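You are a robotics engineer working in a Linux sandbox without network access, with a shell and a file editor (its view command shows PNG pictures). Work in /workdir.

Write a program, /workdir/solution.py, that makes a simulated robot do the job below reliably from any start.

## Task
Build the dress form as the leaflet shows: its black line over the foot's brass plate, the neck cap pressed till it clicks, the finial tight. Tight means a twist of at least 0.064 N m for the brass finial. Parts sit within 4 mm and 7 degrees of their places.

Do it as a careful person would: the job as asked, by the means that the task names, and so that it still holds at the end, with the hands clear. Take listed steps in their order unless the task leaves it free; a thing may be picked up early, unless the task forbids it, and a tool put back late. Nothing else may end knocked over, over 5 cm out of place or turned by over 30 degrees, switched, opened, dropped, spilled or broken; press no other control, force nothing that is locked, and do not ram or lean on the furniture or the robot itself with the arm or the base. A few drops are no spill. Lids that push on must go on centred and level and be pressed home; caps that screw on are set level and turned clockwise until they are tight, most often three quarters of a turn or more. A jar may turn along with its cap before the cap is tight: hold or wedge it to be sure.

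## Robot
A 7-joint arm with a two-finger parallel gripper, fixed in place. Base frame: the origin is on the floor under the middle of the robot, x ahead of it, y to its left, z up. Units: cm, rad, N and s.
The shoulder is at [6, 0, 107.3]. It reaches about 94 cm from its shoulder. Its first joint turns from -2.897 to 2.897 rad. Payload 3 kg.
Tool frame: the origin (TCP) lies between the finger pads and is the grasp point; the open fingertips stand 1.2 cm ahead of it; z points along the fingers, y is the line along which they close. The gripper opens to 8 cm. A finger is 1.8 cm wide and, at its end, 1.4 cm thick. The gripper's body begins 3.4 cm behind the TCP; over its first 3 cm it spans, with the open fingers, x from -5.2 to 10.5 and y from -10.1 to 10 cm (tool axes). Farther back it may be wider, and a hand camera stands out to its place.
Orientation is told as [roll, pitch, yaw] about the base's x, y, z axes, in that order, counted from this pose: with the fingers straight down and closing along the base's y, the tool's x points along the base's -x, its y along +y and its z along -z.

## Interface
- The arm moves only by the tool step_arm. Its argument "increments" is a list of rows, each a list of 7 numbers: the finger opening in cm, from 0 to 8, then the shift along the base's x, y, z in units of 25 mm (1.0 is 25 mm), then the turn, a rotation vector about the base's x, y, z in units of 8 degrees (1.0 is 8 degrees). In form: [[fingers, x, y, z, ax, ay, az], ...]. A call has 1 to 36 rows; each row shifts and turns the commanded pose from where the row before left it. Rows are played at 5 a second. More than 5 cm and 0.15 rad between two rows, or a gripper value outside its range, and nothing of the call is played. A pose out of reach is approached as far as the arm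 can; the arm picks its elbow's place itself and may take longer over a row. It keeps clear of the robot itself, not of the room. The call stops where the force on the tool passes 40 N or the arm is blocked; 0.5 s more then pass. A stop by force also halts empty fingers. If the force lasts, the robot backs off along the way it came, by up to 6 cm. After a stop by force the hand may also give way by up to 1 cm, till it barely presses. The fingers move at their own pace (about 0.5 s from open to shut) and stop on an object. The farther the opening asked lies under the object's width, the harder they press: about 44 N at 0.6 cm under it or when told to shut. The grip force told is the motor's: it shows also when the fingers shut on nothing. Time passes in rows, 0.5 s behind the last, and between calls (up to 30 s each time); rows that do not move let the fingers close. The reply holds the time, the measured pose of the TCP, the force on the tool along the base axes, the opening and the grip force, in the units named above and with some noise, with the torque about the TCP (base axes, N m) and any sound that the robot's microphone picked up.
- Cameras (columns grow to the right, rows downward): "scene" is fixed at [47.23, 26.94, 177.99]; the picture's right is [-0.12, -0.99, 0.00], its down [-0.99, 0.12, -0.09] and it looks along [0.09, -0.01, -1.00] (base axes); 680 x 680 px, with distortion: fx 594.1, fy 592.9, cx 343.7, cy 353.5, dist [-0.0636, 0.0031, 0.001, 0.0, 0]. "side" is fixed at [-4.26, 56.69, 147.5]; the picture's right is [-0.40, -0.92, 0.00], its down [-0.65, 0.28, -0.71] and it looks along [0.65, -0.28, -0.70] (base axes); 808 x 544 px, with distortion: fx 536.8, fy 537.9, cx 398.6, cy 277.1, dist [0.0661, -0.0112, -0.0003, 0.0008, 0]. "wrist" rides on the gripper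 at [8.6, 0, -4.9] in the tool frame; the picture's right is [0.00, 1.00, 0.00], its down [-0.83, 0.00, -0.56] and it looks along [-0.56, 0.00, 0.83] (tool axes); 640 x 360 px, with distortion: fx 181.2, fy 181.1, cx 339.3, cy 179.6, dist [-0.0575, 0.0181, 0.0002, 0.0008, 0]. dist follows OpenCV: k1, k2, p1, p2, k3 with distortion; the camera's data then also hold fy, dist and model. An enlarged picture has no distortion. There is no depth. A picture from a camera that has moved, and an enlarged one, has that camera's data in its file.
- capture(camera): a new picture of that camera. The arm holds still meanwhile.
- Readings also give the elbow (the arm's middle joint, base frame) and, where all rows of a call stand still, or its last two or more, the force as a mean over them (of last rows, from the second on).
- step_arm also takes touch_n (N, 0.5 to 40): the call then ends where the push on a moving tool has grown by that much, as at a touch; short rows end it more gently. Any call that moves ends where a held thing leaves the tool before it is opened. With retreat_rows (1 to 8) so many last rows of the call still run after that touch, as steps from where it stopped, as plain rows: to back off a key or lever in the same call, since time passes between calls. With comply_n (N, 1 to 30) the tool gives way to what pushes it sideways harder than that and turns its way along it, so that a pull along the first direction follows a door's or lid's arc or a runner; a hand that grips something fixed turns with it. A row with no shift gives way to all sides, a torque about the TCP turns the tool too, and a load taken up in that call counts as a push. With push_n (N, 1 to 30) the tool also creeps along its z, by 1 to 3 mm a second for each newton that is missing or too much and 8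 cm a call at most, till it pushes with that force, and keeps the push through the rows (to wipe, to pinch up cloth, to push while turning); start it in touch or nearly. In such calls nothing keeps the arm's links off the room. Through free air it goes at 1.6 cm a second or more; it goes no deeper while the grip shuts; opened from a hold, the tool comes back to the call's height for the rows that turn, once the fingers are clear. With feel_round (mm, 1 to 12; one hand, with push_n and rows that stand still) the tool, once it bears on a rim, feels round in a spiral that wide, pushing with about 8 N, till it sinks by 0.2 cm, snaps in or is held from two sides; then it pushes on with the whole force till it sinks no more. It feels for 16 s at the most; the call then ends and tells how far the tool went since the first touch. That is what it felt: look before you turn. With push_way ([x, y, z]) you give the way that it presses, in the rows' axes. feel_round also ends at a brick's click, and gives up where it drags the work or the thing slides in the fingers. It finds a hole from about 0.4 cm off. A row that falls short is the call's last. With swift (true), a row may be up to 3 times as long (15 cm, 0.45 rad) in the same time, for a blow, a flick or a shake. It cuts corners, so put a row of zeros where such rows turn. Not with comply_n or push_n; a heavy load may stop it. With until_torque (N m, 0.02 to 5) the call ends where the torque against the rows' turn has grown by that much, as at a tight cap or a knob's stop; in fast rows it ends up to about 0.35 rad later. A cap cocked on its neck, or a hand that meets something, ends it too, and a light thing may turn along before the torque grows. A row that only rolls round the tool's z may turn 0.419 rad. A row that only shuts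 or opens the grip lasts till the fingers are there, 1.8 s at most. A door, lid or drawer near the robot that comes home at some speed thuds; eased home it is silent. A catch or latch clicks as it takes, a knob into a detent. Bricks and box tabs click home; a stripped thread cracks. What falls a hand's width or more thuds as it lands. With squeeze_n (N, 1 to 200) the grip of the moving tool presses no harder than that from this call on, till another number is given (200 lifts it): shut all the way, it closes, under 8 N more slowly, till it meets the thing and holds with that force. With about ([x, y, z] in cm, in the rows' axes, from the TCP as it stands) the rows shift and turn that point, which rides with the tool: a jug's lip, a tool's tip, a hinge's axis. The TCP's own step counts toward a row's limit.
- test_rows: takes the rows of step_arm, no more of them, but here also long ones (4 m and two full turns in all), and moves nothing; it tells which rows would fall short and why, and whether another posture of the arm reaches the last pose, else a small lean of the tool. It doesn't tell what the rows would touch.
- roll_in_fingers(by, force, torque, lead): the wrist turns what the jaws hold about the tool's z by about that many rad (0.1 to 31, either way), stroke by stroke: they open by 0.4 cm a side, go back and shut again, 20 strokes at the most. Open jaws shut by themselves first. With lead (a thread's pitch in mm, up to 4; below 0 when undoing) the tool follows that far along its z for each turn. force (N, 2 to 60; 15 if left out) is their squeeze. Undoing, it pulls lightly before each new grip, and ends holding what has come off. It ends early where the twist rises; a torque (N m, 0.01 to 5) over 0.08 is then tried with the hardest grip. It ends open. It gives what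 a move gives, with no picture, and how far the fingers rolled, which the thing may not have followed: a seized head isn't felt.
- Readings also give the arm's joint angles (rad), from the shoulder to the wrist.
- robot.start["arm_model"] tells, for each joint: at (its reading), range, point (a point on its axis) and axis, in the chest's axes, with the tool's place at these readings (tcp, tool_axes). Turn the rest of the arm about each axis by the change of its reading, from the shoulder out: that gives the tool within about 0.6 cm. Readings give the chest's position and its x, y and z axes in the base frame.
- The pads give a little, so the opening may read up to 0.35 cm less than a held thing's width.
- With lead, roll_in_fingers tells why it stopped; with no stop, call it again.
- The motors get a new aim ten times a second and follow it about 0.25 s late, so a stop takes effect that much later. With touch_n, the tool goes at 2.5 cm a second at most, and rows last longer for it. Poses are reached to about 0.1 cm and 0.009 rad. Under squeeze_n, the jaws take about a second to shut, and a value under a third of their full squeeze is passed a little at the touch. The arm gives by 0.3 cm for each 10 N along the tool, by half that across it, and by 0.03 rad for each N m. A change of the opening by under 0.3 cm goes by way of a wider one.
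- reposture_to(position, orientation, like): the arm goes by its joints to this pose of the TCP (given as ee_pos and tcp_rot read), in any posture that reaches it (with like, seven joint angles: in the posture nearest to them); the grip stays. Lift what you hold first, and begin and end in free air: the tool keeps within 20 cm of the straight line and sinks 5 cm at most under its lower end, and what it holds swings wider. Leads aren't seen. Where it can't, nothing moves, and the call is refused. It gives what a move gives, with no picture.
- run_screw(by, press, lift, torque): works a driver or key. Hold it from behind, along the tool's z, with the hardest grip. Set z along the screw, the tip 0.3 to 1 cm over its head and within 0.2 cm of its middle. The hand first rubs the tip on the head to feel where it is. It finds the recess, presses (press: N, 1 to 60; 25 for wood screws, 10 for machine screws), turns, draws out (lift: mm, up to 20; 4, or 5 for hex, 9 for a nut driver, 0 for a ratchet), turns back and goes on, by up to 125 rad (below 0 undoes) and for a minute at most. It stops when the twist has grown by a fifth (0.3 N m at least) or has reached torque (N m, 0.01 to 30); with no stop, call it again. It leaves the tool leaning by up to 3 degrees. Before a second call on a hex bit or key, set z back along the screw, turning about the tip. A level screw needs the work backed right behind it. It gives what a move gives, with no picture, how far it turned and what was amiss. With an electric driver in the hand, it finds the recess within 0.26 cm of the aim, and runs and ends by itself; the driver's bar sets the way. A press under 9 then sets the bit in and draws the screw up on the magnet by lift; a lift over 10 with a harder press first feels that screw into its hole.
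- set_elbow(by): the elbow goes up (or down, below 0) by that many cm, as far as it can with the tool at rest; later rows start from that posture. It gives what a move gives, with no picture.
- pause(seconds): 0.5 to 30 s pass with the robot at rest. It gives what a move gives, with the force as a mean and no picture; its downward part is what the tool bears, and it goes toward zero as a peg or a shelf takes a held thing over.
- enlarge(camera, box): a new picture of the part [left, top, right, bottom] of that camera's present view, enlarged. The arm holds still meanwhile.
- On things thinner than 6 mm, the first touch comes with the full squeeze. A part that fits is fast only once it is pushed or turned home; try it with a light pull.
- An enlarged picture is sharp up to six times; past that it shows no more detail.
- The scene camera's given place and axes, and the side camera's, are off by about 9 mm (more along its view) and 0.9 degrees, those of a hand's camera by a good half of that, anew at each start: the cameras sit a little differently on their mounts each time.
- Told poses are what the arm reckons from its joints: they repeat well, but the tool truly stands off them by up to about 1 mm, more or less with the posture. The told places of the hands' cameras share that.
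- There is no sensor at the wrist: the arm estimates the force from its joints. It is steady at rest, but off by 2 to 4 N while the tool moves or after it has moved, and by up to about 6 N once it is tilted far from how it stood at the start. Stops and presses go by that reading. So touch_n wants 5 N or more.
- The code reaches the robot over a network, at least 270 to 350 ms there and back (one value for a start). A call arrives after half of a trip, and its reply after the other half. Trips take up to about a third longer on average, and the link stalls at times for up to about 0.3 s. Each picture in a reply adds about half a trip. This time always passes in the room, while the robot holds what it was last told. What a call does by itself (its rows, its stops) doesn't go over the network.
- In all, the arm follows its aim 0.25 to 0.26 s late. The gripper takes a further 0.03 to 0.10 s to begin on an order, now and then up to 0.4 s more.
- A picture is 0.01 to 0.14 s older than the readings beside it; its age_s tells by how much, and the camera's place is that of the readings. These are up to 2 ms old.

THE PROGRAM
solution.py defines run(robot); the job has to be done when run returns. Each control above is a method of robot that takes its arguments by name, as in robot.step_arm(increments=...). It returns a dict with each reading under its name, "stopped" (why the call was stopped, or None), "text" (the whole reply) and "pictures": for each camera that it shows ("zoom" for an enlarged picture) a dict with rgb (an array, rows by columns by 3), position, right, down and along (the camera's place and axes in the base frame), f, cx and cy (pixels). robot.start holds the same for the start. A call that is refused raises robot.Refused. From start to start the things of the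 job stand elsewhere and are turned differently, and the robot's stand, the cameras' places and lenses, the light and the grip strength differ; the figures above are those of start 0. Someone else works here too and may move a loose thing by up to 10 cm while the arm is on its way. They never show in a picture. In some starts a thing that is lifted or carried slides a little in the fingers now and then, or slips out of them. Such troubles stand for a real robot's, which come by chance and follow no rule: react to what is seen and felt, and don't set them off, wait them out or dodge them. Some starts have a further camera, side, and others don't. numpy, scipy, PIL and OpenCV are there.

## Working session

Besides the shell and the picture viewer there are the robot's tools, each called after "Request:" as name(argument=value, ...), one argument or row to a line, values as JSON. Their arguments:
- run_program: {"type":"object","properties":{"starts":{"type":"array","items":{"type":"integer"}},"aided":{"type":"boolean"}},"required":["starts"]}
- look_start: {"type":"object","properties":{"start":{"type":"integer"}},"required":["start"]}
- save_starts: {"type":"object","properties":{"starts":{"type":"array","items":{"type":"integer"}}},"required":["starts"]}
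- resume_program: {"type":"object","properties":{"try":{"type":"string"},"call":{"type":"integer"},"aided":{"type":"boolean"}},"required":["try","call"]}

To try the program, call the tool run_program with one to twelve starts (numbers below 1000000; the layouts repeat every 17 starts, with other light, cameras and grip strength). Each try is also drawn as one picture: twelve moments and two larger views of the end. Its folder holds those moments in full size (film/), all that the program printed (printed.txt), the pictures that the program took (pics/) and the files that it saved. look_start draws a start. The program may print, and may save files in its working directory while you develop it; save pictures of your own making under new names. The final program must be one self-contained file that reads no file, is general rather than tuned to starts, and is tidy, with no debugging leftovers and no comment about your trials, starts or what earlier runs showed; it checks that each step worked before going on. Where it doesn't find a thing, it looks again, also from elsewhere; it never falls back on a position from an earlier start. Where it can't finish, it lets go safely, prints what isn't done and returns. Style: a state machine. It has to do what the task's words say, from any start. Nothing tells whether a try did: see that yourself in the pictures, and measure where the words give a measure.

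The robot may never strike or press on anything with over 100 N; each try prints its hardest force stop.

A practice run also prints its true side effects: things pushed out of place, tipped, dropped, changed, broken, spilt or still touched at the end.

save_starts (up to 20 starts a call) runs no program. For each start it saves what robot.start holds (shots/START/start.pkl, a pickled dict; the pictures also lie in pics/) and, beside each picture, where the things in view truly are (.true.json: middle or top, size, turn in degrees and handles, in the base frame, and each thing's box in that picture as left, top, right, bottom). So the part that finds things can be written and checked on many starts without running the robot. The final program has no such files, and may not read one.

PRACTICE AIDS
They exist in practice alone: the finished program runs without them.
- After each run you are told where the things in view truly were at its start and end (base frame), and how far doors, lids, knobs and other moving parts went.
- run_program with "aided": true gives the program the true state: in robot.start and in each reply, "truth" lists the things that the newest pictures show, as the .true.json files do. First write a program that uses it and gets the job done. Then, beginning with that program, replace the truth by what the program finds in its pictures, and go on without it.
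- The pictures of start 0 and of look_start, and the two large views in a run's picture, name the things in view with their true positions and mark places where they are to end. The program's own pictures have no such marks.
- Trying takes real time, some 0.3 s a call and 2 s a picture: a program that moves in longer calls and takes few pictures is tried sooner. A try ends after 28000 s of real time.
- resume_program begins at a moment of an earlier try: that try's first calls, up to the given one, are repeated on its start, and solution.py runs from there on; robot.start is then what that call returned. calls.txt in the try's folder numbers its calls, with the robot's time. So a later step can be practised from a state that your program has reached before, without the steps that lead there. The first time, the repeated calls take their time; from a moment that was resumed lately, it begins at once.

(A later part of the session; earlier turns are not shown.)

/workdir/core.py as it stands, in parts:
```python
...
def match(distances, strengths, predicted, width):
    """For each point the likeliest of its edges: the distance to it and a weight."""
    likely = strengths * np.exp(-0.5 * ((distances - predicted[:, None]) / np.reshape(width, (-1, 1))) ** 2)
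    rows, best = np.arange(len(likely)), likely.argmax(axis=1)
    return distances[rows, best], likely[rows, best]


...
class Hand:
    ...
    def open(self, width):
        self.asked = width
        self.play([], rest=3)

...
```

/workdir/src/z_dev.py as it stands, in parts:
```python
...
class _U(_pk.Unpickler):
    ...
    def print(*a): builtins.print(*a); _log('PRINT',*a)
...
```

```bash
cd /workdir && cat src/a_head.py src/g_hand.py; cat t28.py rep.py; grep -n "neck cap" runs/029_start312/log.txt | head -70
```

```text
"""Builds the dress form.

Every part is found by fitting its shape to the edges in camera pictures: roughly in the scene camera,
then closely in the wrist camera. A state machine fetches the parts in the leaflet's order, seats them,
tightens the finial and turns the form back so that its black line stands over the brass plate.
Lengths are in cm, angles in rad, poses are 4 x 4 matrices in the base frame.
"""
import collections
import contextlib
import enum
import functools
import itertools

import cv2
import numpy as np
from scipy.spatial import ConvexHull, cKDTree
from scipy.spatial.transform import Rotation

DEG = np.pi / 180
EX, EY, EZ = np.eye(3)
ARM_ROOT = np.array([6.0, 0.0, 107.3])


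# ---------------------------------------------------------------- poses

def unit(v):
    return v / np.maximum(np.linalg.norm(v, axis=-1, keepdims=True), 1e-12)


def wrap(angle):
    return (angle + np.pi) % (2 * np.pi) - np.pi


def turn(vector):
    return cv2.Rodrigues(np.asarray(vector, float))[0]


def turn_vector(rot):
    return Rotation.from_matrix(rot).as_rotvec()


def pose(position=(0, 0, 0), rot=np.eye(3)):
    result = np.eye(4)
    result[:3, :3], result[:3, 3] = rot, position
    return result


def upright(position, yaw=0.0):
    return pose(position, turn(yaw * EZ))


def inverse(frame):
    return pose(-frame[:3, :3].T @ frame[:3, 3], frame[:3, :3].T)


def apply(frame, points):
    return np.asarray(points, float) @ frame[:3, :3].T + frame[:3, 3]


def shifted(frame, shift):
    return pose(frame[:3, 3] + shift, frame[:3, :3])


def twisted(frame, twist, centre):
    """The frame turned by twist[3:] about a point, then shifted by twist[:3]."""
    rot = turn(twist[3:])
    return pose(centre + rot @ (frame[:3, 3] - centre) + twist[:3], rot @ frame[:3, :3])


def yaw_of(frame):
    return np.arctan2(frame[1, 0] - frame[0, 1], frame[0, 0] + frame[1, 1])


def tilt_of(frame):
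    return np.arccos(np.clip(frame[2, 2], -1, 1))


def is_down(frame):
    """Whether a thing in this pose has fallen over."""
    return tilt_of(frame) > 40 * DEG


def angle_between(a, b):
    return np.linalg.norm(turn_vector(a[:3, :3] @ b[:3, :3].T))


def heading(angle):
    return np.array([np.cos(angle), np.sin(angle), 0.0])


def azimuth_of(point):
    return np.arctan2(point[1] - ARM_ROOT[1], point[0] - ARM_ROOT[0])


def around_root(azimuth, radius, height):
    return ARM_ROOT * [1, 1, 0] + radius * heading(azimuth) + height * EZ


def flat_distance(a, b):
    return np.hypot(a[0] - b[0], a[1] - b[1])


# ---------------------------------------------------------------- the hand

class Setback(Exception):
    """A step did not work out."""


class Hand:
    """The gripper on its arm, with the wrist camera."""

    def __init__(self, robot):
        self.robot, self.arm, self.asked, self.clicked = robot, Arm(robot.start), 8.0, False
        self.note(robot.start)
        self.lens = robot.capture(camera="wrist")["pictures"]["wrist"]
        self.mount = self.told_mount = inverse(self.tool) @ told_camera(self.lens)

    def note(self, reply):
        """Takes in a reply's readings and tells why its call was stopped, if it was."""
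        self.tool = pose(reply["ee_pos"], Rotation.from_euler("xyz", reply["tcp_rot"]).as_matrix() @ DOWN)
        self.opening, self.joints = reply["opening"], np.array(reply["joint angles"])
        self.listen(reply)
        return reply["stopped"]

    def listen(self, reply):
        self.clicked |= any(sound in str(reply.get("heard")) for sound in ("snap", "click"))

    def play(self, tools, rest=0, **options):
        """Goes through the poses, then rests for some rows. Tells why it was stopped, if it was."""
        steps = [np.r_[(b - a)[:3, 3] / 2.5, turn_vector(b[:3, :3] @ a[:3, :3].T) / (8 * DEG)]
                 for a, b in zip([self.tool] + tools, tools)] + [np.zeros(6)] * rest
        rows = [[float(np.clip(self.asked, 0, 8)), *step.tolist()] for step in steps]
        for first in range(0, len(rows), 36):
            stopped = self.note(self.robot.step_arm(increments=rows[first:first + 36], **options))
            if stopped:
                return stopped
        return None

    def go(self, tools):
        """Goes through the poses, and makes up for what it then lacks of the last."""
        for _ in range(3):
            stopped = self.play(tools, rest=1)
            if stopped:
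                raise Setback(f"the arm was stopped: {stopped}")
            if not tools or (np.linalg.norm((self.tool - tools[-1])[:3, 3]) < 0.5 and angle_between(self.tool, tools[-1]) < 0.04):
                return
            tools = between(self.tool, tools[-1], 1.5)
        raise Setback("the arm fell short")

    def move(self, stops, step=3.0):
        self.go(through([self.tool] + stops, step))

    def cruise(self, stops):
        """Goes through free air. The arm lets its elbow stray, so it goes in legs and sets the elbow upright between them."""
        tools = through([self.tool] + stops)
        while tools:
            count = max(self.arm.rows_upright(self.joints, tools), 1)
            self.go(tools[:count])
            tools = tools[count:]
            upright_joints = self.arm.solve([self.tool])[0][0]
            if np.abs(self.joints - upright_joints).max() > (0.1 if tools else 0.2):
                angles = Rotation.from_matrix(self.tool[:3, :3] @ DOWN).as_euler("xyz")
                with contextlib.suppress(self.robot.Refused):
                    if self.note(self.robot.reposture_to(position=self.tool[:3, 3].tolist(), orientation=angles.tolist(),
                                                         like=upright_joints.tolist())):
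                        raise Setback("the arm was stopped while it set its elbow")

    def close_in(self, goal, way=EZ):
        """Comes to a pose from one side in shrinking steps, each of which corrects the one before."""
        for length in (1.2, 0.5, 0.2, 0):
            self.move([shifted(goal, length * way)], 1.5)

    def creep(self, goal, way=EZ, step=0.12):
        """Goes slowly along a straight line that ends at the goal. Tells whether it touched something before."""
        lengths = np.arange(0, (self.tool - goal)[:3, 3] @ way - step / 2, step)[::-1]
        return bool(self.play([shifted(goal, length * way) for length in lengths], touch_n=6))

    def open(self, width):
        self.asked = width
        self.play([], rest=3)

    def shut(self, force):
        self.asked = 0.0
        self.play([], rest=6, squeeze_n=force)

    def press(self, force, **options):
        self.play([], rest=10, push_n=force, push_way=[0, 0, -1], **options)

    def screw(self, angle, torque):
        """Rolls what is between the fingers clockwise. Tells whether the twist rose to the torque."""
        stopped = self.note(self.robot.roll_in_fingers(by=angle, force=15, torque=torque, lead=1.0))
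        self.asked = self.opening
        return "torque" in str(stopped)

    def enlarge(self, box):
        reply = self.robot.enlarge(camera="wrist", box=[int(side) for side in box])
        self.listen(reply)
        picture = reply["pictures"]["zoom"]
        return picture, told_camera(picture) @ inverse(self.told_mount)

    def look(self, points, margin):
        """An enlarged view of these points and a margin round them."""
        local = apply(inverse(self.tool @ self.mount), points)
        depth = np.maximum(local[:, 2:], 3)
        square = ((local[:, :2] / depth) ** 2).sum(axis=1, keepdims=True).clip(max=3)
        (k1, k2), f, size = self.lens["dist"][:2], self.lens["f"], np.array(self.lens["rgb"].shape[1::-1])
        pixels = [self.lens["cx"], self.lens["cy"]] + f * local[:, :2] / depth * (1 + k1 * square + k2 * square ** 2)
        low, high = (np.clip(end, 0, size) for end in (pixels.min(axis=0), pixels.max(axis=0)))
        half = np.maximum((high - low) / 2 + f * margin / depth.mean(), size / 12)
        picture, tool = self.enlarge([*np.maximum((low + high) / 2 - half, 0), *np.minimum((low + high) / 2 + half, size)])
        view = View(picture, tool @ self.mount, tool)
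        view.covers.append((Shape([Block(*block) for block in finger_blocks(self.opening, 0.9)]), tool))
        return view


class Map:
    """Where things are: as measured closely, or as the scene camera saw them, set right by those seen both ways."""

    def __init__(self):
        self.seen, self.measured, self.pairs = {}, {}, {}

    def __contains__(self, thing):
        return thing in self.measured or thing in self.seen

    def __getitem__(self, thing):
        return self.measured[thing] if thing in self.measured else shifted(self.seen[thing], self.error(self.seen[thing]))

    def places(self, *without):
        return {thing: self[thing] for thing in {**self.seen, **self.measured} if thing not in without}

    def error(self, frame):
        """What the scene camera is off by at this pose, by the shift, turn and scale that fit the pairs best."""
        if not self.pairs:
            return np.zeros(3)
        seen, measured = np.transpose(list(self.pairs.values()))
        spread, errors = seen - seen.mean(), measured - seen
        slope = spread.conj() @ errors / (spread.conj() @ spread + 400)
        error = errors.mean() + slope * (complex(*frame[:2, 3]) - seen.mean())
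        return np.array([error.real, error.imag, 0])

    def as_seen(self, frame):
        return shifted(frame, -self.error(frame))

    def measure(self, thing, frame):
        if thing in self.seen and (not self.pairs or flat_distance(self[thing][:3, 3], frame[:3, 3]) < 1.5):
            self.pairs[thing] = [complex(*apply(place, thing.shape.middle)[:2]) for place in (self.seen[thing], frame)]
        else:
            self.seen.pop(thing, None)
        self.measured[thing] = frame

    def forget(self, thing):
        self.seen.pop(thing, None)
        self.measured.pop(thing, None)

from rep import *
import sys
np.set_printoptions(precision=2,suppress=True,linewidth=200)
V,st,_=pickle.load(open('runs/%s/dev.pkl'%sys.argv[1],'rb'))
c=max(k for k in st if k<=int(sys.argv[2]))
b,name,qs=restore(sys.argv[1],c); p=b.part; print(c,name,p.name); fr=b.map[p]; room=b.room(p)
im=np.full((700,700,3),255,np.uint8); m=apply(fr,p.shape.middle)
def px(P): return [(int(350-(q[1]-m[1])*15),int(350-(q[0]-m[0])*15)) for q in P]
for t,f in sorted(b.map.places().items(),key=lambda x:x[0] not in BOARDS):
    for q in px(apply(f,t.shape.cloud)): cv2.circle(im,q,1,(0,0,255) if t is p else (200,200,200) if t in BOARDS else (0,0,0),-1)
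cv2.imwrite('v/t28.png',im)
for f in ((fr,fr@POST_END_FOR_END) if p is POST else (fr,)):
 for ways in (grips_of,pinches_of):
  rows=[]
  for g in ways(p,f):
    load=apply(inverse(g.tool),p.shape.cloud); t=f@g.tool
    gaps,j,spare=room.gaps([t,backed_off(t),cleared(backed_off(t)),cleared(t,load)],g.opening)
    rows.append((gaps.min(),'p%.0f w%.1f o%.1f'%(g.pitch/DEG,g.width,g.opening),t[:3,3],gaps,spare.min().round(2),distances_to(finger_blocks(g.opening)+GRIPPER_BODY,apply(inverse(t),room.points))))
  print(ways.__name__,len(rows))
  for r in sorted(rows,key=lambda r:-r[0]-.01*r[-1].min())[:3]: print('  ',*r[1:])
from solution import *
import solution as S, pickle, io, types
def restore(run,call):
    V,st,qs=_load(run)
    name,d,h,a,m,g=S._U(io.BytesIO(st[call])).load()
    b=Builder.__new__(Builder); vars(b).update(d); b.hand=Hand.__new__(Hand); vars(b.hand).update(h); b.hand.arm=Arm.__new__(Arm); vars(b.hand.arm).update(a); b.map=Map(); vars(b.map).update(m)
    b.grip=g and Grip(g['tool'],g['width'],g['cost']); g and vars(b.grip).update(g); vars(b).setdefault('refound',False); return b,name,qs
import functools
@functools.lru_cache(2)
def _load(run): return pickle.load(open('runs/%s/dev.pkl'%run,'rb'))
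11:   located neck cap [83.16  3.6  74.34] tilt 1 
197:== #293 t=561 real 712 INSPECT neck cap  j3 -0.08 dq 0.08 
198:   recognise neck cap 0.92 [0.92] moved [0.19 0.05 0.4 ]  cpu 0.1
199:   recognise neck cap 0.90 [0.92 0.89] moved [-0.14  0.07  0.15]  cpu 0.2
200:== #302 t=579 real 726 PLAN neck cap  j3 0.16 dq 0.16 
201:== #302 t=579 real 728 GRASP neck cap  j3 0.16 dq 0.16 grip pitch 24 cost 1.7
202:   fit grasp neck cap [0.9] moved [-0.01 -0.03 -0.03] -0.0 
206:== #309 t=593 real 739 CARRY neck cap  j3 0.01 dq 0.04 
209:PRINT neck cap, carry: the arm was stopped: stopped in row 16: the held thing left the tool; the commanded pose is now the measured one
210:== #311 t=598 real 745 RECOVER neck cap  j3 0.04 dq 0.05 
211:== #313 t=601 real 747 CHOOSE neck cap  j3 0.05 dq 0.05 
218:== #319 t=612 real 758 SEEK neck cap  j3 0.08 dq 0.08 
219:   located neck cap [84.43 26.71 76.1 ] tilt 140 
220:== #333 t=626 real 790 INSPECT neck cap  j3 -0.07 dq 0.09 
221:   recognise neck cap 0.94 [0.94] moved [ 0.15 -0.2  -0.14]  cpu 1.1
222:   recognise neck cap 0.76 [0.83 0.7 ] moved [ 0.07 -0.03 -0.05]  cpu 1.6
223:== #344 t=666 real 818 PLAN neck cap  j3 0.07 dq 0.08 
224:== #344 t=666 real 821 SWEEP neck cap  j3 0.07 dq 0.08 
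225:== #344 t=666 real 828 MAKE_ROOM neck cap  j3 0.07 dq 0.08 
226:== #344 t=666 real 845 CHOOSE neck cap  j3 0.07 dq 0.08 
227:== #344 t=666 real 845 INSPECT neck cap  j3 0.07 dq 0.08 
228:   recognise neck cap 0.90 [0.9] moved [0.01 0.04 0.02]  cpu 0.9
229:   recognise neck cap 0.83 [0.79 0.86] moved [ 0.   -0.02  0.01]  cpu 1.7
230:== #351 t=708 real 872 PLAN neck cap  j3 0.04 dq 0.05 
231:== #351 t=708 real 875 SWEEP neck cap  j3 0.04 dq 0.05 
232:== #351 t=708 real 882 MAKE_ROOM neck cap  j3 0.04 dq 0.05 
233:== #351 t=708 real 899 CHOOSE neck cap  j3 0.04 dq 0.05 
234:== #351 t=708 real 899 INSPECT neck cap  j3 0.04 dq 0.05 
235:   recognise neck cap 0.90 [0.9] moved [-0.01  0.01 -0.02]  cpu 1.1
236:   recognise neck cap 0.86 [0.83 0.88] moved [ 0.   -0.01 -0.01]  cpu 1.6
237:== #358 t=752 real 926 PLAN neck cap  j3 0.09 dq 0.10 
238:== #358 t=752 real 929 SWEEP neck cap  j3 0.09 dq 0.10 
239:== #358 t=752 real 935 MAKE_ROOM neck cap  j3 0.09 dq 0.10 
240:== #358 t=752 real 952 CHOOSE neck cap  j3 0.09 dq 0.10 
241:== #358 t=752 real 952 INSPECT neck cap  j3 0.09 dq 0.10 
242:   recognise neck cap 0.89 [0.89] moved [ 0.02  0.04 -0.01]  cpu 1.0
243:   recognise neck cap 0.83 [0.81 0.84] moved [-0.02 -0.06  0.05]  cpu 1.5
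244:== #365 t=795 real 980 PLAN neck cap  j3 0.04 dq 0.04 
245:== #365 t=795 real 982 SWEEP neck cap  j3 0.04 dq 0.04 
246:== #365 t=795 real 988 MAKE_ROOM neck cap  j3 0.04 dq 0.04 
247:== #365 t=795 real 1002 CHOOSE neck cap  j3 0.04 dq 0.04 
248:== #365 t=795 real 1002 INSPECT neck cap  j3 0.04 dq 0.04 
249:   recognise neck cap 0.91 [0.91] moved [ 0.02  0.03 -0.02]  cpu 0.9
250:   recognise neck cap 0.83 [0.8  0.87] moved [-0.01 -0.04  0.02]  cpu 1.5
251:== #372 t=836 real 1029 PLAN neck cap  j3 0.09 dq 0.10 
252:== #372 t=836 real 1031 SWEEP neck cap  j3 0.09 dq 0.10 
253:== #372 t=836 real 1038 MAKE_ROOM neck cap  j3 0.09 dq 0.10 
254:== #372 t=836 real 1054 CHOOSE neck cap  j3 0.09 dq 0.10 
255:== #372 t=836 real 1054 INSPECT neck cap  j3 0.09 dq 0.10 
256:   recognise neck cap 0.89 [0.89] moved [-0.02  0.02 -0.04]  cpu 1.1
257:   recognise neck cap 0.84 [0.8  0.87] moved [ 0.01 -0.01 -0.01]  cpu 1.6
258:== #376 t=873 real 1076 PLAN neck cap  j3 0.09 dq 0.10 
259:== #376 t=873 real 1078 SWEEP neck cap  j3 0.09 dq 0.10 
260:== #376 t=873 real 1085 MAKE_ROOM neck cap  j3 0.09 dq 0.10 
261:== #376 t=873 real 1099 CHOOSE neck cap  j3 0.09 dq 0.10 
262:== #376 t=873 real 1099 INSPECT neck cap  j3 0.09 dq 0.10 
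263:   recognise neck cap 0.89 [0.89] moved [-0.04  0.    0.07]  cpu 0.9
264:   recognise neck cap 0.77 [0.71 0.82] moved [ 0.03  0.   -0.04]  cpu 1.6
265:== #383 t=914 real 1125 PLAN neck cap  j3 0.04 dq 0.04 
266:== #383 t=914 real 1127 SWEEP neck cap  j3 0.04 dq 0.04 
267:== #383 t=914 real 1134 MAKE_ROOM neck cap  j3 0.04 dq 0.04 
268:== #383 t=914 real 1148 CHOOSE neck cap  j3 0.04 dq 0.04 
269:== #383 t=914 real 1148 INSPECT neck cap  j3 0.04 dq 0.04 
270:   recognise neck cap 0.91 [0.91] moved [-0.    0.02 -0.03]  cpu 0.9
271:   recognise neck cap 0.82 [0.78 0.86] moved [ 0.01 -0.03  0.01]  cpu 1.6
272:== #390 t=955 real 1173 PLAN neck cap  j3 0.09 dq 0.10 
273:== #390 t=955 real 1175 SWEEP neck cap  j3 0.09 dq 0.10 
274:== #390 t=955 real 1181 MAKE_ROOM neck cap  j3 0.09 dq 0.10 
275:== #390 t=955 real 1194 CHOOSE neck cap  j3 0.09 dq 0.10 
276:== #390 t=955 real 1194 INSPECT neck cap  j3 0.09 dq 0.10 
```

```bash
cd /workdir && python t28.py 029_start312 345; ls runs/029_start312 runs/029_start312/pics | head -30; ls runs/029_start312/pics | tail -8; cat src/c_parts.py
```

```text
344 INSPECT neck cap
grips_of 60
   p-156 w2.9 o5.1 [86.52 27.5  75.63] [-0.09  0.02  0.72  0.19] 0.05 [1.2  1.29 0.09 0.   0.   0.77]
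   p-156 w2.9 o3.8 [86.52 27.5  75.63] [-0.09  0.02  0.72  0.19] 0.05 [1.39 1.34 0.   0.   0.   0.77]
   p156 w2.9 o5.1 [86.52 27.5  75.63] [-0.09  0.16  0.72  0.76] 0.05 [0.09 0.   1.2  1.29 0.   0.76]
pinches_of 168
   p-163 w2.8 o3.8 [86.27 27.47 75.64] [0.   0.27 0.76 0.89] 0.33 [1.86 1.61 0.   0.   0.   0.  ]
   p-165 w2.9 o3.9 [86.24 27.48 75.64] [0. 1. 1. 1.] 0.25 [2.55 2.37 0.   0.64 0.1  0.  ]
   p-171 w2.9 o3.9 [86.23 27.46 75.64] [0. 1. 1. 1.] 0.01 [3.05 2.88 0.   1.17 0.57 0.  ]
runs/029_start312:
calls.txt
dev.pkl
film
film.png
log.txt
overview_16.jpg
overview_333.jpg
pics
printed.txt
solution.py

runs/029_start312/pics:
000_scene.json
000_scene.png
000_side.json
000_side.png
000_wrist.json
000_wrist.png
001_wrist.json
001_wrist.png
010_zoom.json
010_zoom.png
011_zoom.json
011_zoom.png
012_zoom.json
012_zoom.png
013_zoom.json
013_zoom.png
014_zoom.json
482_zoom.json
482_zoom.png
486_zoom.json
486_zoom.png
490_zoom.json
490_zoom.png
494_zoom.json
494_zoom.png
# ---------------------------------------------------------------- the parts
# Each part's frame lies in its underside, on the form's axis, with x along the oval and the front at -y.

TABLE = 74.0
BOARD_TOP = 0.8
OVAL = 2.3


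def tenon(z, half_x=1.165, half_y=0.777, height=1.93):
    return Block([-half_x, -half_y, z], [half_x, half_y, z + height], rooted=True)


def front_line(loft):
    """The corners of the line down the front of a loft."""
    return np.array([(0, y - b - 0.02, z) for z, _, b, y in loft.rings])


def section_shape(lofts, others):
    marks = []
    for corners, side in itertools.product(map(front_line, lofts), (-0.1, 0.1)):
        for lower, upper in zip(corners, corners[1:]):
            normal = unit(np.cross(EX, upper - lower))
            marks.append(edge_line(lower + side * EX, upper + side * EX, normal, normal))
    return Shape(lofts + others, marks)


def rim(radius, z):
    """A circle that shows from above."""
    edges = Loft([(z - 1, radius), (z, radius)], sharp=(-1,)).edges
    edges[:, 2] = EZ
    return edges


def flat_box(half_x, half_y, z):
    return np.array([[-half_x, -half_y, z], [half_x, -half_y, z], [half_x, half_y, z], [-half_x, half_y, z]])


HIP_BODY = Loft([(0, 4.60, 3.11, 0.09), (1.2, 4.67, 3.20, 0.135), (2.4, 4.66, 3.22, 0.16), (3.6, 4.345, 3.04, 0.11),
            (4.79, 3.895, 2.75, 0.04)], power=OVAL)
WAIST_BODY = Loft([(0, 3.90, 2.755, 0.035), (0.92, 3.56, 2.53, 0), (1.84, 3.24, 2.30, -0.03), (2.76, 3.15, 2.26, -0.05),
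              (3.68, 3.33, 2.38, -0.08), (4.6, 3.54, 2.49, -0.15)], power=OVAL)
BUST_BODY = Loft([(0, 3.55, 2.46, -0.13), (1.05, 3.85, 2.79, -0.32), (2.1, 3.96, 3.05, -0.46), (3.15, 4.20, 3.0, -0.30),
             (4.2, 4.33, 2.81, -0.095)], power=OVAL)
SHOULDER_BODY = Loft([(0, 4.33, 2.825, -0.10), (0.8, 4.6, 2.62, 0), (1.6, 4.8, 2.39, 0.07), (2.1, 4.735, 2.16, 0.08),
                 (2.6, 4.33, 1.94, 0.09), (3.1, 3.29, 1.68, 0.10), (3.6, 1.865, 1.43, 0.09), (4.0, 1.33, 1.35, 0.045)],
                sharp=(0,), power=OVAL)
NECK = Loft([(4.0, 1.3), (4.6, 1.31), (5.79, 1.285)], sharp=(-1,))

PINE = (-0.3, 0.07, 0.02)
WHITE, SLATE, IRON = (0.25, -0.2, -0.42), (-0.42, -0.3, -0.56), (-0.64, -0.22, -0.47)
RED, WALNUT, LINEN, BRASS = (-0.25, 0.77, 0.41), (-0.45, 0.14, 0.02), (0.08, -0.1, -0.155), (-0.5, 0.13, 0.98)


class Thing:
    """A kind of thing on the table.

    colour is told against the table's; turns is how often the shape repeats in a full turn, 0 if it is round;
    seat is its height over the foot's underside in the finished form.
    """

    def __init__(self, name, shape, colour, turns, seat=0.0):
        self.name, self.shape, self.colour = name, shape, np.float32(colour)
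        self.turns, self.seat = turns, seat
        self.line = np.concatenate([front_line(s) for s in shape.solids if s.skin is not None]) if colour is LINEN else None

    def yaws(self, rot):
        """Yaws that cover all the ways in which the thing can look in this orientation."""
        turns = self.turns if rot[2, 2] > 0.99 else 1
        return np.arange(0, 2 * np.pi / turns - 1e-6, min(1.2 / self.shape.radius, 15 * DEG)) if turns else np.zeros(1)

    def resting(self, rot, spot, height):
        """The pose with this orientation whose middle is over the spot and whose lowest point is at that height."""
        low = ((self.shape.cloud - self.shape.middle) @ rot[2]).min()
        return pose(np.array([spot[0], spot[1], height - low]) - rot @ self.shape.middle, rot)

    def lying(self):
        """The orientations, other than upright, in which the thing can rest."""
        if self not in PARTS or self is CUSHION:
            return []
        if self is POST:
            return [turn(tilt * DEG * EX) @ turn(roll * DEG * EZ) for tilt in (90, 65, 45) for roll in (0, 90)]
        count = np.arange(600) + 0.5
        ups = np.array([np.sin(b) * heading(a) + np.cos(b) * EZ for a, b in zip(2.39996 * count, np.arccos(1 - count / 300))])
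        if not self.turns:
            ups = np.array([np.sin(b) * EX + np.cos(b) * EZ for b in np.linspace(0, np.pi, 61)])
        heights = -(ups @ (self.shape.cloud - self.shape.cloud.mean(axis=0)).T).min(axis=1)
        lowest = np.where(ups @ ups.T > np.cos(20 * DEG), heights, np.inf).min(axis=1)
        ups = ups[(heights <= lowest) & (ups[:, 2] < 0.85) & ((ups[:, 1] >= 0) | (self.turns != 2))]
        return [turn(unit(np.cross(up, EZ) + 1e-9 * EY) * np.arccos(up[2])) for up in ups]

    def propped(self):
        """Orientations halfway to lying, as against another thing."""
        return [turn(45 * DEG * heading(way * DEG)) for way in range(0, 360 // (self.turns or 8), 45)] if self in PARTS else []


FOOT = Thing("foot", Shape(
    [Loft([(0, 5.75), (0.46, 5.75), (1.0, 3.37)], sharp=(0,)), Loft([(1.0, 3.37), (2.36, 3.37)], sharp=(-1,)),
     Block([-1.5, -3.55, 1.45], [1.5, -2.9, 2.21])], [edge_loop(flat_box(0.61, 0.457, 2.36), EZ)]), IRON, 1)
CUSHION = Thing("pin cushion", Shape(
    [Loft([(0, 2.35), (0.34, 2.71), (0.95, 2.88), (1.48, 2.71), (1.83, 2.23)], sharp=(), bore=1.38)],
    [rim(1.02, 1.44), rim(1.38, 1.83)]), RED, 0, 2.4)
POST = Thing("post", Shape(
    [Block([-0.576, -0.4, 0], [0.576, 0.4, 1.6]), tenon(7.8, 0.576, 0.4, 1.57),
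     Loft([(1.6, 0.88), (3.77, 0.88), (4.2, 0.63), (4.7, 0.83), (5.2, 0.63), (5.63, 0.88), (7.8, 0.88)])]),
    WALNUT, 2, 0.8)
PLATE = Thing("oval plate", Shape(
    [Loft([(0, 4.42, 2.92), (0.15, 4.57, 3.08), (0.82, 4.57, 3.08), (0.97, 4.42, 2.92)], sharp=(), power=OVAL),
     tenon(0.97)]), WALNUT, 2, 8.6)
HIP = Thing("hip section", section_shape([HIP_BODY], [tenon(4.79)]), LINEN, 1, 9.55)
WAIST = Thing("waist section", section_shape([WAIST_BODY], [tenon(4.6)]), LINEN, 1, 14.33)
BUST = Thing("bust section", section_shape([BUST_BODY], [tenon(4.2)]), LINEN, 1, 18.93)
SHOULDER = Thing("shoulder section", section_shape(
    [SHOULDER_BODY, NECK], [Loft([(5.79, 0.49), (6.39, 0.49), (6.575, 0.38)], sharp=(0,))]), LINEN, 1, 23.12)
CAP = Thing("neck cap", Shape(
    [Loft([(0, 1.385), (0.57, 1.44), (1.06, 1.44), (1.41, 1.2)]), Loft([(1.41, 0.29), (2.12, 0.29), (2.3, 0.19)], sharp=(0,))]),
    WALNUT, 0, 28.9)
FINIAL = Thing("finial", Shape(
    [Loft([(0, 0.77), (0.1, 0.775), (0.5, 0.575), (0.72, 0.85), (1.21, 1.09), (1.98, 1.135), (2.58, 0.79)])]),
    BRASS, 0, 30.3)
PARTS = [CUSHION, POST, PLATE, HIP, WAIST, BUST, SHOULDER, CAP, FINIAL]

BOARDS = [Thing("board", Shape([Block([-14.5, -14.5, 0], [14.5, 14.5, BOARD_TOP])], spacing=1.0), SLATE, 4) for _ in range(2)]
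HOLDER = Thing("holder", Shape([Block([-2, -2, -0.1], [2, 2, 1.6])]), PINE, 4)
POST_IN_HOLDER = Thing("post in its holder", Shape(HOLDER.shape.solids + POST.shape.solids), PINE, 2)
LEAFLET = Thing("leaflet", Shape([Block([-21, -0.1, -15.2], [21, 0.1, 15.2])], spacing=1.5), WHITE, 1)
LEAFLET_LEAN = turn(-29.5 * DEG * EX)
POST_END_FOR_END = pose(2 * POST.shape.middle, turn(np.pi * EX))


class Hold:
    """A place to grip a part.

    widths are those along x and y, or one if it is round; floor is the fingertips' lowest height;
    swing is how many degrees the fingers may slant from the part's axis.
    """

    def __init__(self, widths, floor, swing=84, cost=0.0):
        self.widths, self.floor, self.swing, self.cost = widths, floor, swing, cost


HOLDS = {
    CUSHION: [Hold([5.7], 0.05)],
    POST: [Hold([1.15, 0.8], 7.8), Hold([1.76], 5.5, 108, cost=1.0)],
    PLATE: [Hold([2.33, 1.55], 0.97)],
    HIP: [Hold([2.33, 1.55], 4.79)],
    WAIST: [Hold([2.33, 1.55], 4.6)],
    BUST: [Hold([2.33, 1.55], 4.2)],
    SHOULDER: [Hold([2.6], 3.95)],
    CAP: [Hold([2.85], 0.0, 168)],
    FINIAL: [Hold([2.25], 0.35, 168)],
}
ENTRY = {CUSHION: 0.3, POST: 3.5, PLATE: 1.6, HIP: 1.95, WAIST: 1.95, BUST: 1.95, SHOULDER: 1.95, CAP: 0.8, FINIAL: 0.9}
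PROUD = {CAP: 0.2, FINIAL: 0.6}
```

View /workdir/v/t28.png

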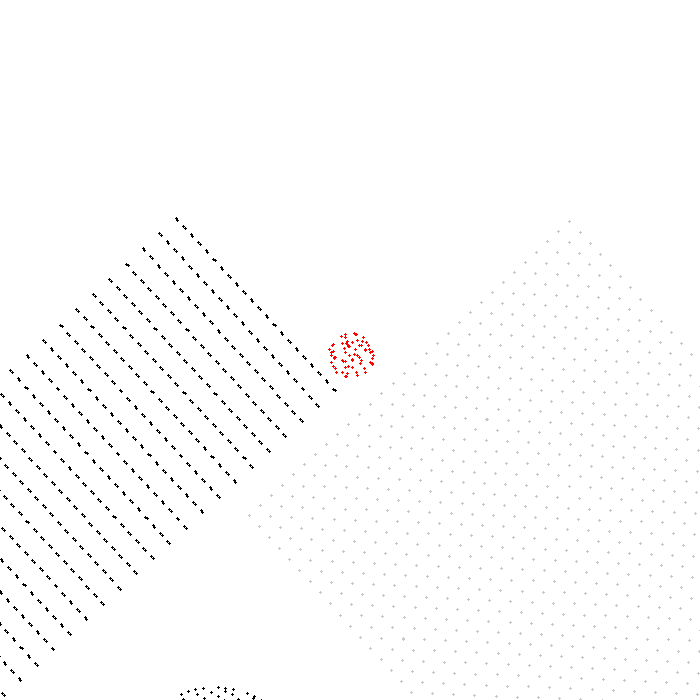

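View /workdir/runs/029_start312/film.png

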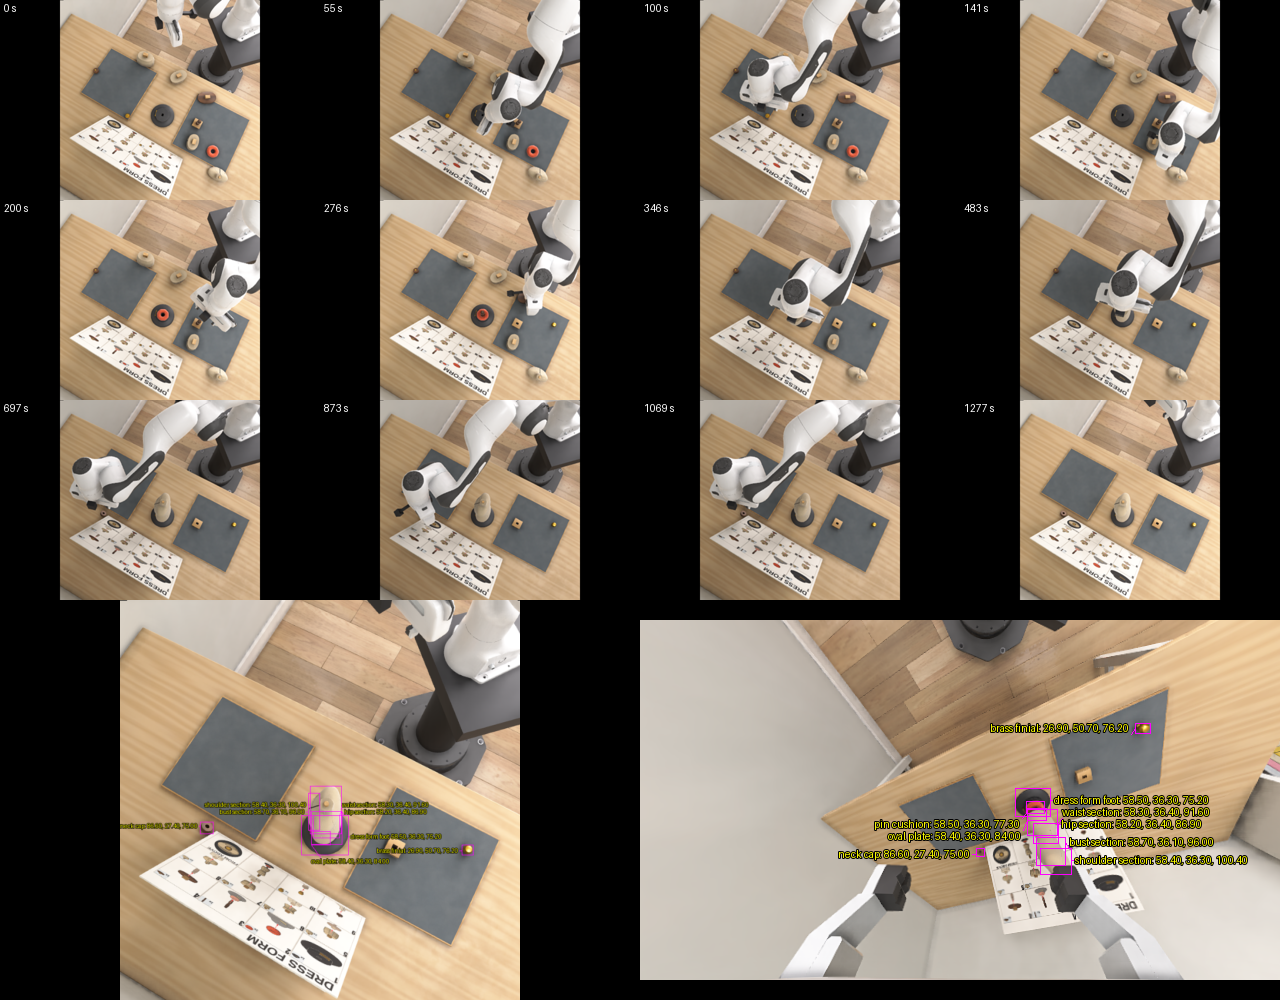

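```bash
cd /workdir && cat src/z_dev.py; grep -n -B12 -A30 "did not go onto" runs/029_start321/log.txt | cut -c1-200
```

```text
# ================================================================ DEV ONLY
import pickle as _pk, time as _tm, base64 as _b64, os as _os
np.set_printoptions(precision=2, suppress=True, linewidth=200)
_NAMES={'dress form foot':FOOT,'pin cushion':CUSHION,'turned post':POST,'oval plate':PLATE,'hip section':HIP,'waist section':WAIST,'bust section':BUST,'shoulder section':SHOULDER,'neck cap':CAP,'brass finial':FINIAL}
_ALL=[FOOT,*PARTS,HOLDER,LEAFLET,*BOARDS,POST_IN_HOLDER]
_D=dict(calls=0,truth={},clock=0,log=[],views=[],states={})
_RESUME=None; _LIMIT=1500; _DROPS={}
#DROPS
#RESUME
def _log(*a):
    _D['log'].append(' '.join(str(x) for x in a))
class _Robot:
    def __init__(s,r): s.r=r; s.start=r.start; s.Refused=r.Refused
    def __getattr__(s,n):
        def f(**kw):
            slip=False
            if n=='step_arm' and _D.get('drop') is not None:
                rows=kw['increments']; k=_D['drop']
                if k<len(rows)-1:
                    rows=rows[:k+3][:30]; rows=rows+[[0.]*7]*(k+3-len(rows))
                    kw['increments']=rows[:k]+[[min(_D['width']+1.2,8)]+r[1:] for r in rows[k:]]+[[min(_D['width']+1.2,8)]+[0.]*6]*2+[[0.]*7]*5; slip=True; _D['drop']=None
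                else: _D['drop']=k-(len(rows)-1)
            rep=getattr(s.r,n)(**kw)
            if slip: rep=dict(rep,stopped='FORCED DROP'); _log('FORCED DROP')
            _D['calls']+=1; _D['clock']=rep.get('clock',_D['clock']); _D['reply']=rep
            for t in rep.get('truth') or []:
                if t['name'] in _NAMES: _D['truth'][_NAMES[t['name']]]=t
            opts={k:v for k,v in kw.items() if k not in('increments','box','camera','push_way','position','orientation','like')}
            if n!='enlarge' and n!='capture' and (opts or rep.get('stopped') or rep.get('heard') or 'leant' in rep['text']):
                extra=[l for l in rep['text'].split('\n') if not l.startswith(('clock','ee_pos','tcp_rot','contact','wrist_t','opening','gripper','joint','elbow','chest','mean','truth','hardest','joints'))]
                _log('     #%d'%_D['calls'],n,opts,rep['ee_pos'],'F',rep['contact_force'],'open',rep['opening'],' | '.join(extra)[:300])
            if 'joint angles' in rep: _D['q']=rep['joint angles']; _D.setdefault('qs',[]).append((_D['calls'],rep['ee_pos'],rep['tcp_rot'],rep['joint angles'],rep['elbow'],rep['text']))
            return rep
        return f
def _err(thing,frame):
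    t=_D['truth'].get(thing)
    if t is None: return ''
    c=apply(frame,(thing.shape.low+thing.shape.high)/2)
    y=wrap(thing.turns*(yaw_of(frame)-t['yaw']*DEG))/max(thing.turns,1)/DEG
    return 'err %s yaw %.1f tilt %.1f/%s'%(c-t['centre'],y,tilt_of(frame)/DEG,t['tilt'])
def _keep(tag,thing,frame,view):
    ok,jpg=cv2.imencode('.jpg',view.rgb[:,:,::-1],[1,93])
    _D['views'].append(dict(tag=tag,call=_D['calls'],thing=_ALL.index(thing),frame=frame,jpg=jpg,f=view.f,centre=view.centre,camera=view.camera,tool=view.tool,
        covers=[([i for i,t in enumerate(_ALL) if t.shape is sh] or [(b.low,b.high) for b in sh.solids],fr) for sh,fr in view.covers],truth=_D['truth'].get(thing)))
_recognise=recognise
def recognise(thing,rough,views,reach):
    t=_tm.process_time(); s,f=_recognise(thing,rough,views,reach)
    _log('   recognise',thing.name,'%.2f'%s,support(thing.shape,f,views),'moved',(f-rough)[:3,3],_err(thing,f),'cpu %.1f'%(_tm.process_time()-t)); _keep('rec',thing,f,views[0]); return s,f
_find_form=find_form
def find_form(parts,foot,views):
    s,f=_find_form(parts,foot,views); g=f@upright(parts[-1].seat*EZ); _log('   find_form %.2f'%s,_err(parts[-1],g))
    for v in views: _keep('form',parts[-1],g,v)
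    return s,f
_rightway=rightway
def rightway(thing,frame,views):
    f,m=_rightway(thing,frame,views); _log('   rightway %.2f'%m,_err(thing,f)); return f,m
_in_hand=in_hand
def in_hand(thing,expected,view):
    s,h=_in_hand(thing,expected,view); d=h@inverse(expected)
    _log('   in_hand %.2f'%s,'shift',apply(h,thing.shape.middle)-apply(expected,thing.shape.middle),'turn',turn_vector(d[:3,:3])/DEG,_err(thing,view.tool@h)); _keep('hand',thing,view.tool@h,view); return s,h
_calibrate=calibrate
def calibrate(shape,frame,views,told,mount):
    f,m=_calibrate(shape,frame,views,told,mount); e=inverse(told)@m
    _log('   calib',e[:3,3],turn_vector(e[:3,:3])/DEG,support(shape,f,views),_err(FOOT,f)); _keep('cal',FOOT,f,views[-1]); return f,m
_fit=fit
def fit(shape,frame,views,slack,error,pivot=None):
    f=_fit(shape,frame,views,slack,error,pivot)
    import sys
    who=sys._getframe(1).f_code.co_name
    if who in('grasp','seat','turned_in_form'):
        thing=[t for t in _ALL if t.shape is shape][0]
        _log('   fit',who,thing.name,support(shape,f,views),'moved',(f-frame)[:3,3],'%.1f'%(wrap(yaw_of(f)-yaw_of(frame))/DEG),_err(thing,f))
        for v in views: _keep(who,thing,f,v)
    return f
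_creep=Hand.creep
def _c(self,goal,way=EZ,step=0.12):
    a=(self.tool-goal)[:3,3]; r=_creep(self,goal,way,step); _log('   creep from',a,'to',(self.tool-goal)[:3,3],'turn',turn_vector(self.tool[:3,:3]@goal[:3,:3].T)/DEG); return r
Hand.creep=_c
_locate=Overview.locate
def _l(self,things):
    r=_locate(self,things)
    for t in things: _log('   located',t.name,*(() if t not in r else (r[t][:3,3],'tilt %.0f'%(tilt_of(r[t])/DEG),_err(POST if t is POST_IN_HOLDER else t,r[t]))))
    cv2.imwrite('overview_%d.jpg'%_D['calls'],self.view.rgb[:,:,::-1])
    return r
Overview.locate=_l
class _P(_pk.Pickler):
    def persistent_id(s,o): return _ALL.index(o) if isinstance(o,Thing) else o.name if isinstance(o,State) else None
class _U(_pk.Unpickler):
    def persistent_load(s,i): return State[i] if isinstance(i,str) else _ALL[i]
def _dump(b,state):
    import io; f=io.BytesIO()
    d={k:v for k,v in vars(b).items() if k not in('robot','hand','arm','map','grip')}
    _P(f).dump((state.name,d,{k:v for k,v in vars(b.hand).items() if k not in('robot','lens','arm')},vars(b.hand.arm),vars(b.map),b.grip and vars(b.grip))); return f.getvalue()
def run(robot):
    import io,traceback,builtins
    robot=_Robot(robot); global print
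    def print(*a): builtins.print(*a); _log('PRINT',*a)
    if _RESUME:
        name,d,h,a,m,g=_U(io.BytesIO(_b64.b64decode(_RESUME[1]))).load()
        b=Builder.__new__(Builder); vars(b).update(d); b.robot=robot; b.hand=Hand(robot); vars(b.hand).update(h); vars(b.hand.arm).update(a); b.map=Map(); vars(b.map).update(m)
        b.grip=g and Grip(g['tool'],g['width'],g['cost']); g and vars(b.grip).update(g); vars(b).setdefault('refound',False); state=State[name]; _D['calls']=_RESUME[0]+1
    else: b,state=Builder(robot),State.START
    t0=_tm.time(); _rng=np.random.default_rng(int(abs(robot.start['pictures']['scene']['position'][0])*100) if not _RESUME else 0)
    try:
        while state is not State.END and _D['calls']<_LIMIT and _tm.time()-t0<2700:
            try: _D['states'][_D['calls']]=_dump(b,state)
            except Exception as e: _log('dump failed',e)
            q=np.array(_D.get('q',[0]*7)); dq=q-b.hand.arm.solve([b.hand.tool])[0][0]
            _log('== #%d t=%.0f real %.0f'%(_D['calls'],_D['clock'],_tm.time()-t0),state.name,b.part.name,'staging' if b.staging else '','j3 %.2f dq %.2f'%(q[2],np.abs(dq).max()),
                 'grip pitch %.0f cost %.1f%s'%(b.grip.pitch/DEG,b.grip.cost,' PINCH'*b.grip.pinch) if state is State.GRASP else 'lean %.0f'%(tilt_of(b.goal)/DEG) if state is State.PUT_ASIDE else '')
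            _D['drop']=None
            if state is State.CARRY and b.visits[state,b.part]==0 and b.holding and _rng.random()<_DROPS.get(b.part.name[:3],0): _D['drop']=int(_rng.integers(0,9)); _D['width']=b.grip.width
            state=b.step(state)
    except Exception: print(traceback.format_exc())
    if _D['truth'] and FOOT in _D['truth']:
        F=_D['truth'][FOOT]
        _log('TRUE yaws',[(t.name[:4],round(wrap(t.turns*(v['yaw']-F['yaw'])*DEG)/t.turns/DEG)) for t,v in _D['truth'].items() if t.turns])
    open('log.txt','w').write('\n'.join(_D['log'])); _pk.dump((_D['views'],_D['states'],_D.get('qs')),open('dev.pkl','wb'))
    print('real %.0f s, clock %.0f, calls %d'%(_tm.time()-t0,_D['clock'],_D['calls']))
215-== #351 t=670 real 809 GRASP neck cap  j3 0.11 dq 0.10 grip pitch 12 cost 1.0
216-   fit grasp neck cap [0.93] moved [ 0.01 -0.02 -0.  ] 0.0 
217-     #356 step_arm {'touch_n': 6} [58.15, 20.32, 76.43] F [2.6, -2.3, -1.2] open 5.0 
218-   creep from [-0.65  0.17  2.92] to [ 0.01 -0.04  0.11] turn [0.34 0.11 0.14]
219-     #357 step_arm {'squeeze_n': 40} [58.14, 20.32, 76.41] F [1.4, -1.8, -1.4] open 2.77 
220-== #358 t=685 real 820 CARRY neck cap  j3 -0.08 dq 0.07 
221-   in_hand 0.90 shift [-0.07  0.04  0.17] turn [-0.01  0.5  -0.02] 
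222-== #360 t=692 real 829 SEAT neck cap  j3 0.02 dq 0.02 
223-   in_hand 0.90 shift [-0.02 -0.    0.01] turn [-0.02  0.11 -0.03] 
224-   fit seat shoulder section [0.83] moved [ 0.04  0.   -0.04] 0.1 
225-     #368 step_arm {'touch_n': 6} [45.34, 36.34, 104.59] F [1.8, -0.9, 4.2] open 2.77 
226-   creep from [0.06 0.08 1.39] to [0.03 0.   0.35] turn [ 0.13 -0.1  -0.26]
227:PRINT neck cap, seat: it did not go onto its seat
228-== #368 t=703 real 844 RECOVER neck cap  j3 0.03 dq 0.03 
229-== #369 t=705 real 848 CARRY neck cap  j3 0.03 dq 0.03 
230-   in_hand 0.90 shift [-0. -0.  0.] turn [-0.13  0.03 -0.16] 
231-== #371 t=708 real 851 SEAT neck cap  j3 0.03 dq 0.03 
232-   in_hand 0.88 shift [ 0.01  0.   -0.  ] turn [-0.07  0.05 -0.08] 
233-   fit seat shoulder section [0.83] moved [ 0.02  0.   -0.06] 0.0 
234-     #379 step_arm {'touch_n': 6} [45.38, 36.4, 104.63] F [0.0, -1.5, 0.3] open 2.77 stopped in row 12: the force on the tool changed by as much as was asked; the commanded pose now lies on the ro
235-   creep from [-0.02 -0.01  1.5 ] to [0.05 0.06 0.39] turn [-0.11 -0.11 -0.15]
236-== #381 t=723 real 873 INSPECT neck cap  j3 0.05 dq 0.05 
237-   recognise neck cap 0.91 [0.91] moved [-0.06 -0.04  0.15]  cpu 0.2
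238-   recognise neck cap 0.92 [0.94 0.9 ] moved [-0.02 -0.01  0.02]  cpu 0.3
239-== #385 t=729 real 881 PRESS neck cap  j3 -0.18 dq 0.19 
240-     #391 step_arm {'touch_n': 6} [45.38, 36.5, 105.64] F [0.9, -1.7, -0.6] open 1.09 heard: snap | stopped in row 10: the force on the tool changed by as much as was asked; the commanded pose now
241-   creep from [0.02 0.06 1.22] to [0.02 0.07 0.61] turn [ 0.4  -0.01  0.21]
242-     #392 step_arm {'push_n': 24} [45.47, 36.55, 105.61] F [1.0, -2.3, 23.7] open 1.09 
243-== #394 t=746 real 900 INSPECT neck cap  j3 -0.06 dq 0.06 
244-   recognise neck cap 0.92 [0.92] moved [ 0.05  0.03 -0.02]  cpu 0.2
245-   recognise neck cap 0.89 [0.87 0.91] moved [-0.   -0.01  0.01]  cpu 0.3
246-== #399 t=754 real 909 CHOOSE neck cap  j3 0.02 dq 0.02 
247-== #399 t=754 real 909 INSPECT finial  j3 0.02 dq 0.02 
248-   recognise finial 0.91 [0.91] moved [-0.01 -0.09 -0.33]  cpu 0.1
249-   recognise finial 0.90 [0.9  0.91] moved [0.02 0.   0.  ]  cpu 0.2
250-== #403 t=764 real 919 PLAN finial  j3 0.09 dq 0.08 
251-== #403 t=764 real 919 GRASP finial  j3 0.09 dq 0.08 grip pitch 0 cost 0.0
252-   fit grasp finial [0.9] moved [0.06 0.04 0.  ] 0.0 
253-     #408 step_arm {'touch_n': 6} [43.03, 21.28, 75.72] F [0.8, -0.6, -2.1] open 4.4 
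254-   creep from [-0.   -0.01  3.01] to [-0.02  0.03  0.  ] turn [-0.16  0.24 -0.22]
255-     #409 step_arm {'squeeze_n': 40} [43.02, 21.26, 75.73] F [1.8, -1.5, -2.6] open 2.18 
256-== #410 t=781 real 932 CARRY finial  j3 0.04 dq 0.06 
257-   in_hand 0.94 shift [0.03 0.04 0.04] turn [ 0.02 -0.06  0.  ] 
```

```bash
cd /workdir && cat t33.py
```

```text
from rep import *
import sys,time
np.set_printoptions(precision=2,suppress=True,linewidth=200)
for run,c in (("026_start173",292),("026_start186",159),("026_start172",657)):
    b,name,qs=restore(run,c); p=b.part; fr=b.map[p]; room=b.room(p)
    t0=time.time(); r=best_sweep(room,apply(fr,p.shape.cloud)); print(run,p.name,'%.1f s'%(time.time()-t0))
    if r:
        way,t=r; y,l=yaw_and_lean(t); print('  way',way,'start',t[:3,3],'z',t[:3,2],'y',t[:3,1],'part',apply(fr,p.shape.middle))
        b.map.measured[p]=shifted(fr,(SWEEP-.6)*way); print('  then',b.plan(),b.grip and (b.grip.pitch/DEG,b.grip.cost,b.grip.pinch))
```

```bash
cd /workdir && python - <<'E'
import glob,re,collections,numpy as np
res=collections.defaultdict(list)
for f in sorted(glob.glob('runs/02[3-9]*/log.txt')):
    L=open(f).read().split('\n'); st=''
    for i,l in enumerate(L):
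        if l.startswith('== '): st=l.split()[5]
        m=re.match(r'\s+creep from \[(.*?)\] to \[(.*?)\]',l)
        if m:
            to=np.array(m.group(2).split(),float); stopped='stopped' in L[i-1]
            res[st,stopped].append((np.linalg.norm(to),f,i))
for k,v in sorted(res.items()):
    a=np.array([x[0] for x in v]); print(k,len(a),np.percentile(a,[0,10,50,90,99,100]).round(2))
    if not k[1]: print('    ',[(round(x[0],2),x[1][5:-8],x[2]) for x in sorted(v)[-6:]])
E
```

```text
('GRASP', False) 426 [0.01 0.04 0.07 0.11 0.16 0.18]
     [(np.float64(0.15), '025_start176', 402), (np.float64(0.16), '026_start180', 62), (np.float64(0.16), '025_start175', 86), (np.float64(0.16), '026_start176', 162), (np.float64(0.17), '028_start307', 46), (np.float64(0.18), '029_start320', 131)]
('GRASP', True) 1 [0.16 0.16 0.16 0.16 0.16 0.16]
('PRESS', True) 25 [0.52 0.56 0.62 0.67 0.7  0.7 ]
('PUT_ASIDE', False) 14 [0.02 0.03 0.06 0.1  0.11 0.11]
     [(np.float64(0.07), '029_start314', 35), (np.float64(0.08), '025_start176', 329), (np.float64(0.08), '025_start176', 409), (np.float64(0.09), '026_start180', 285), (np.float64(0.1), '026_start180', 261), (np.float64(0.11), '026_start172', 133)]
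('PUT_ASIDE', True) 42 [0.68 1.11 1.19 1.26 1.36 1.39]
('SEAT', False) 2 [0.35 0.36 0.37 0.39 0.39 0.39]
     [(np.float64(0.35), '029_start321', 225), (np.float64(0.39), '025_start170', 294)]
('SEAT', True) 290 [0.36 0.42 0.49 0.61 2.34 2.36]
```

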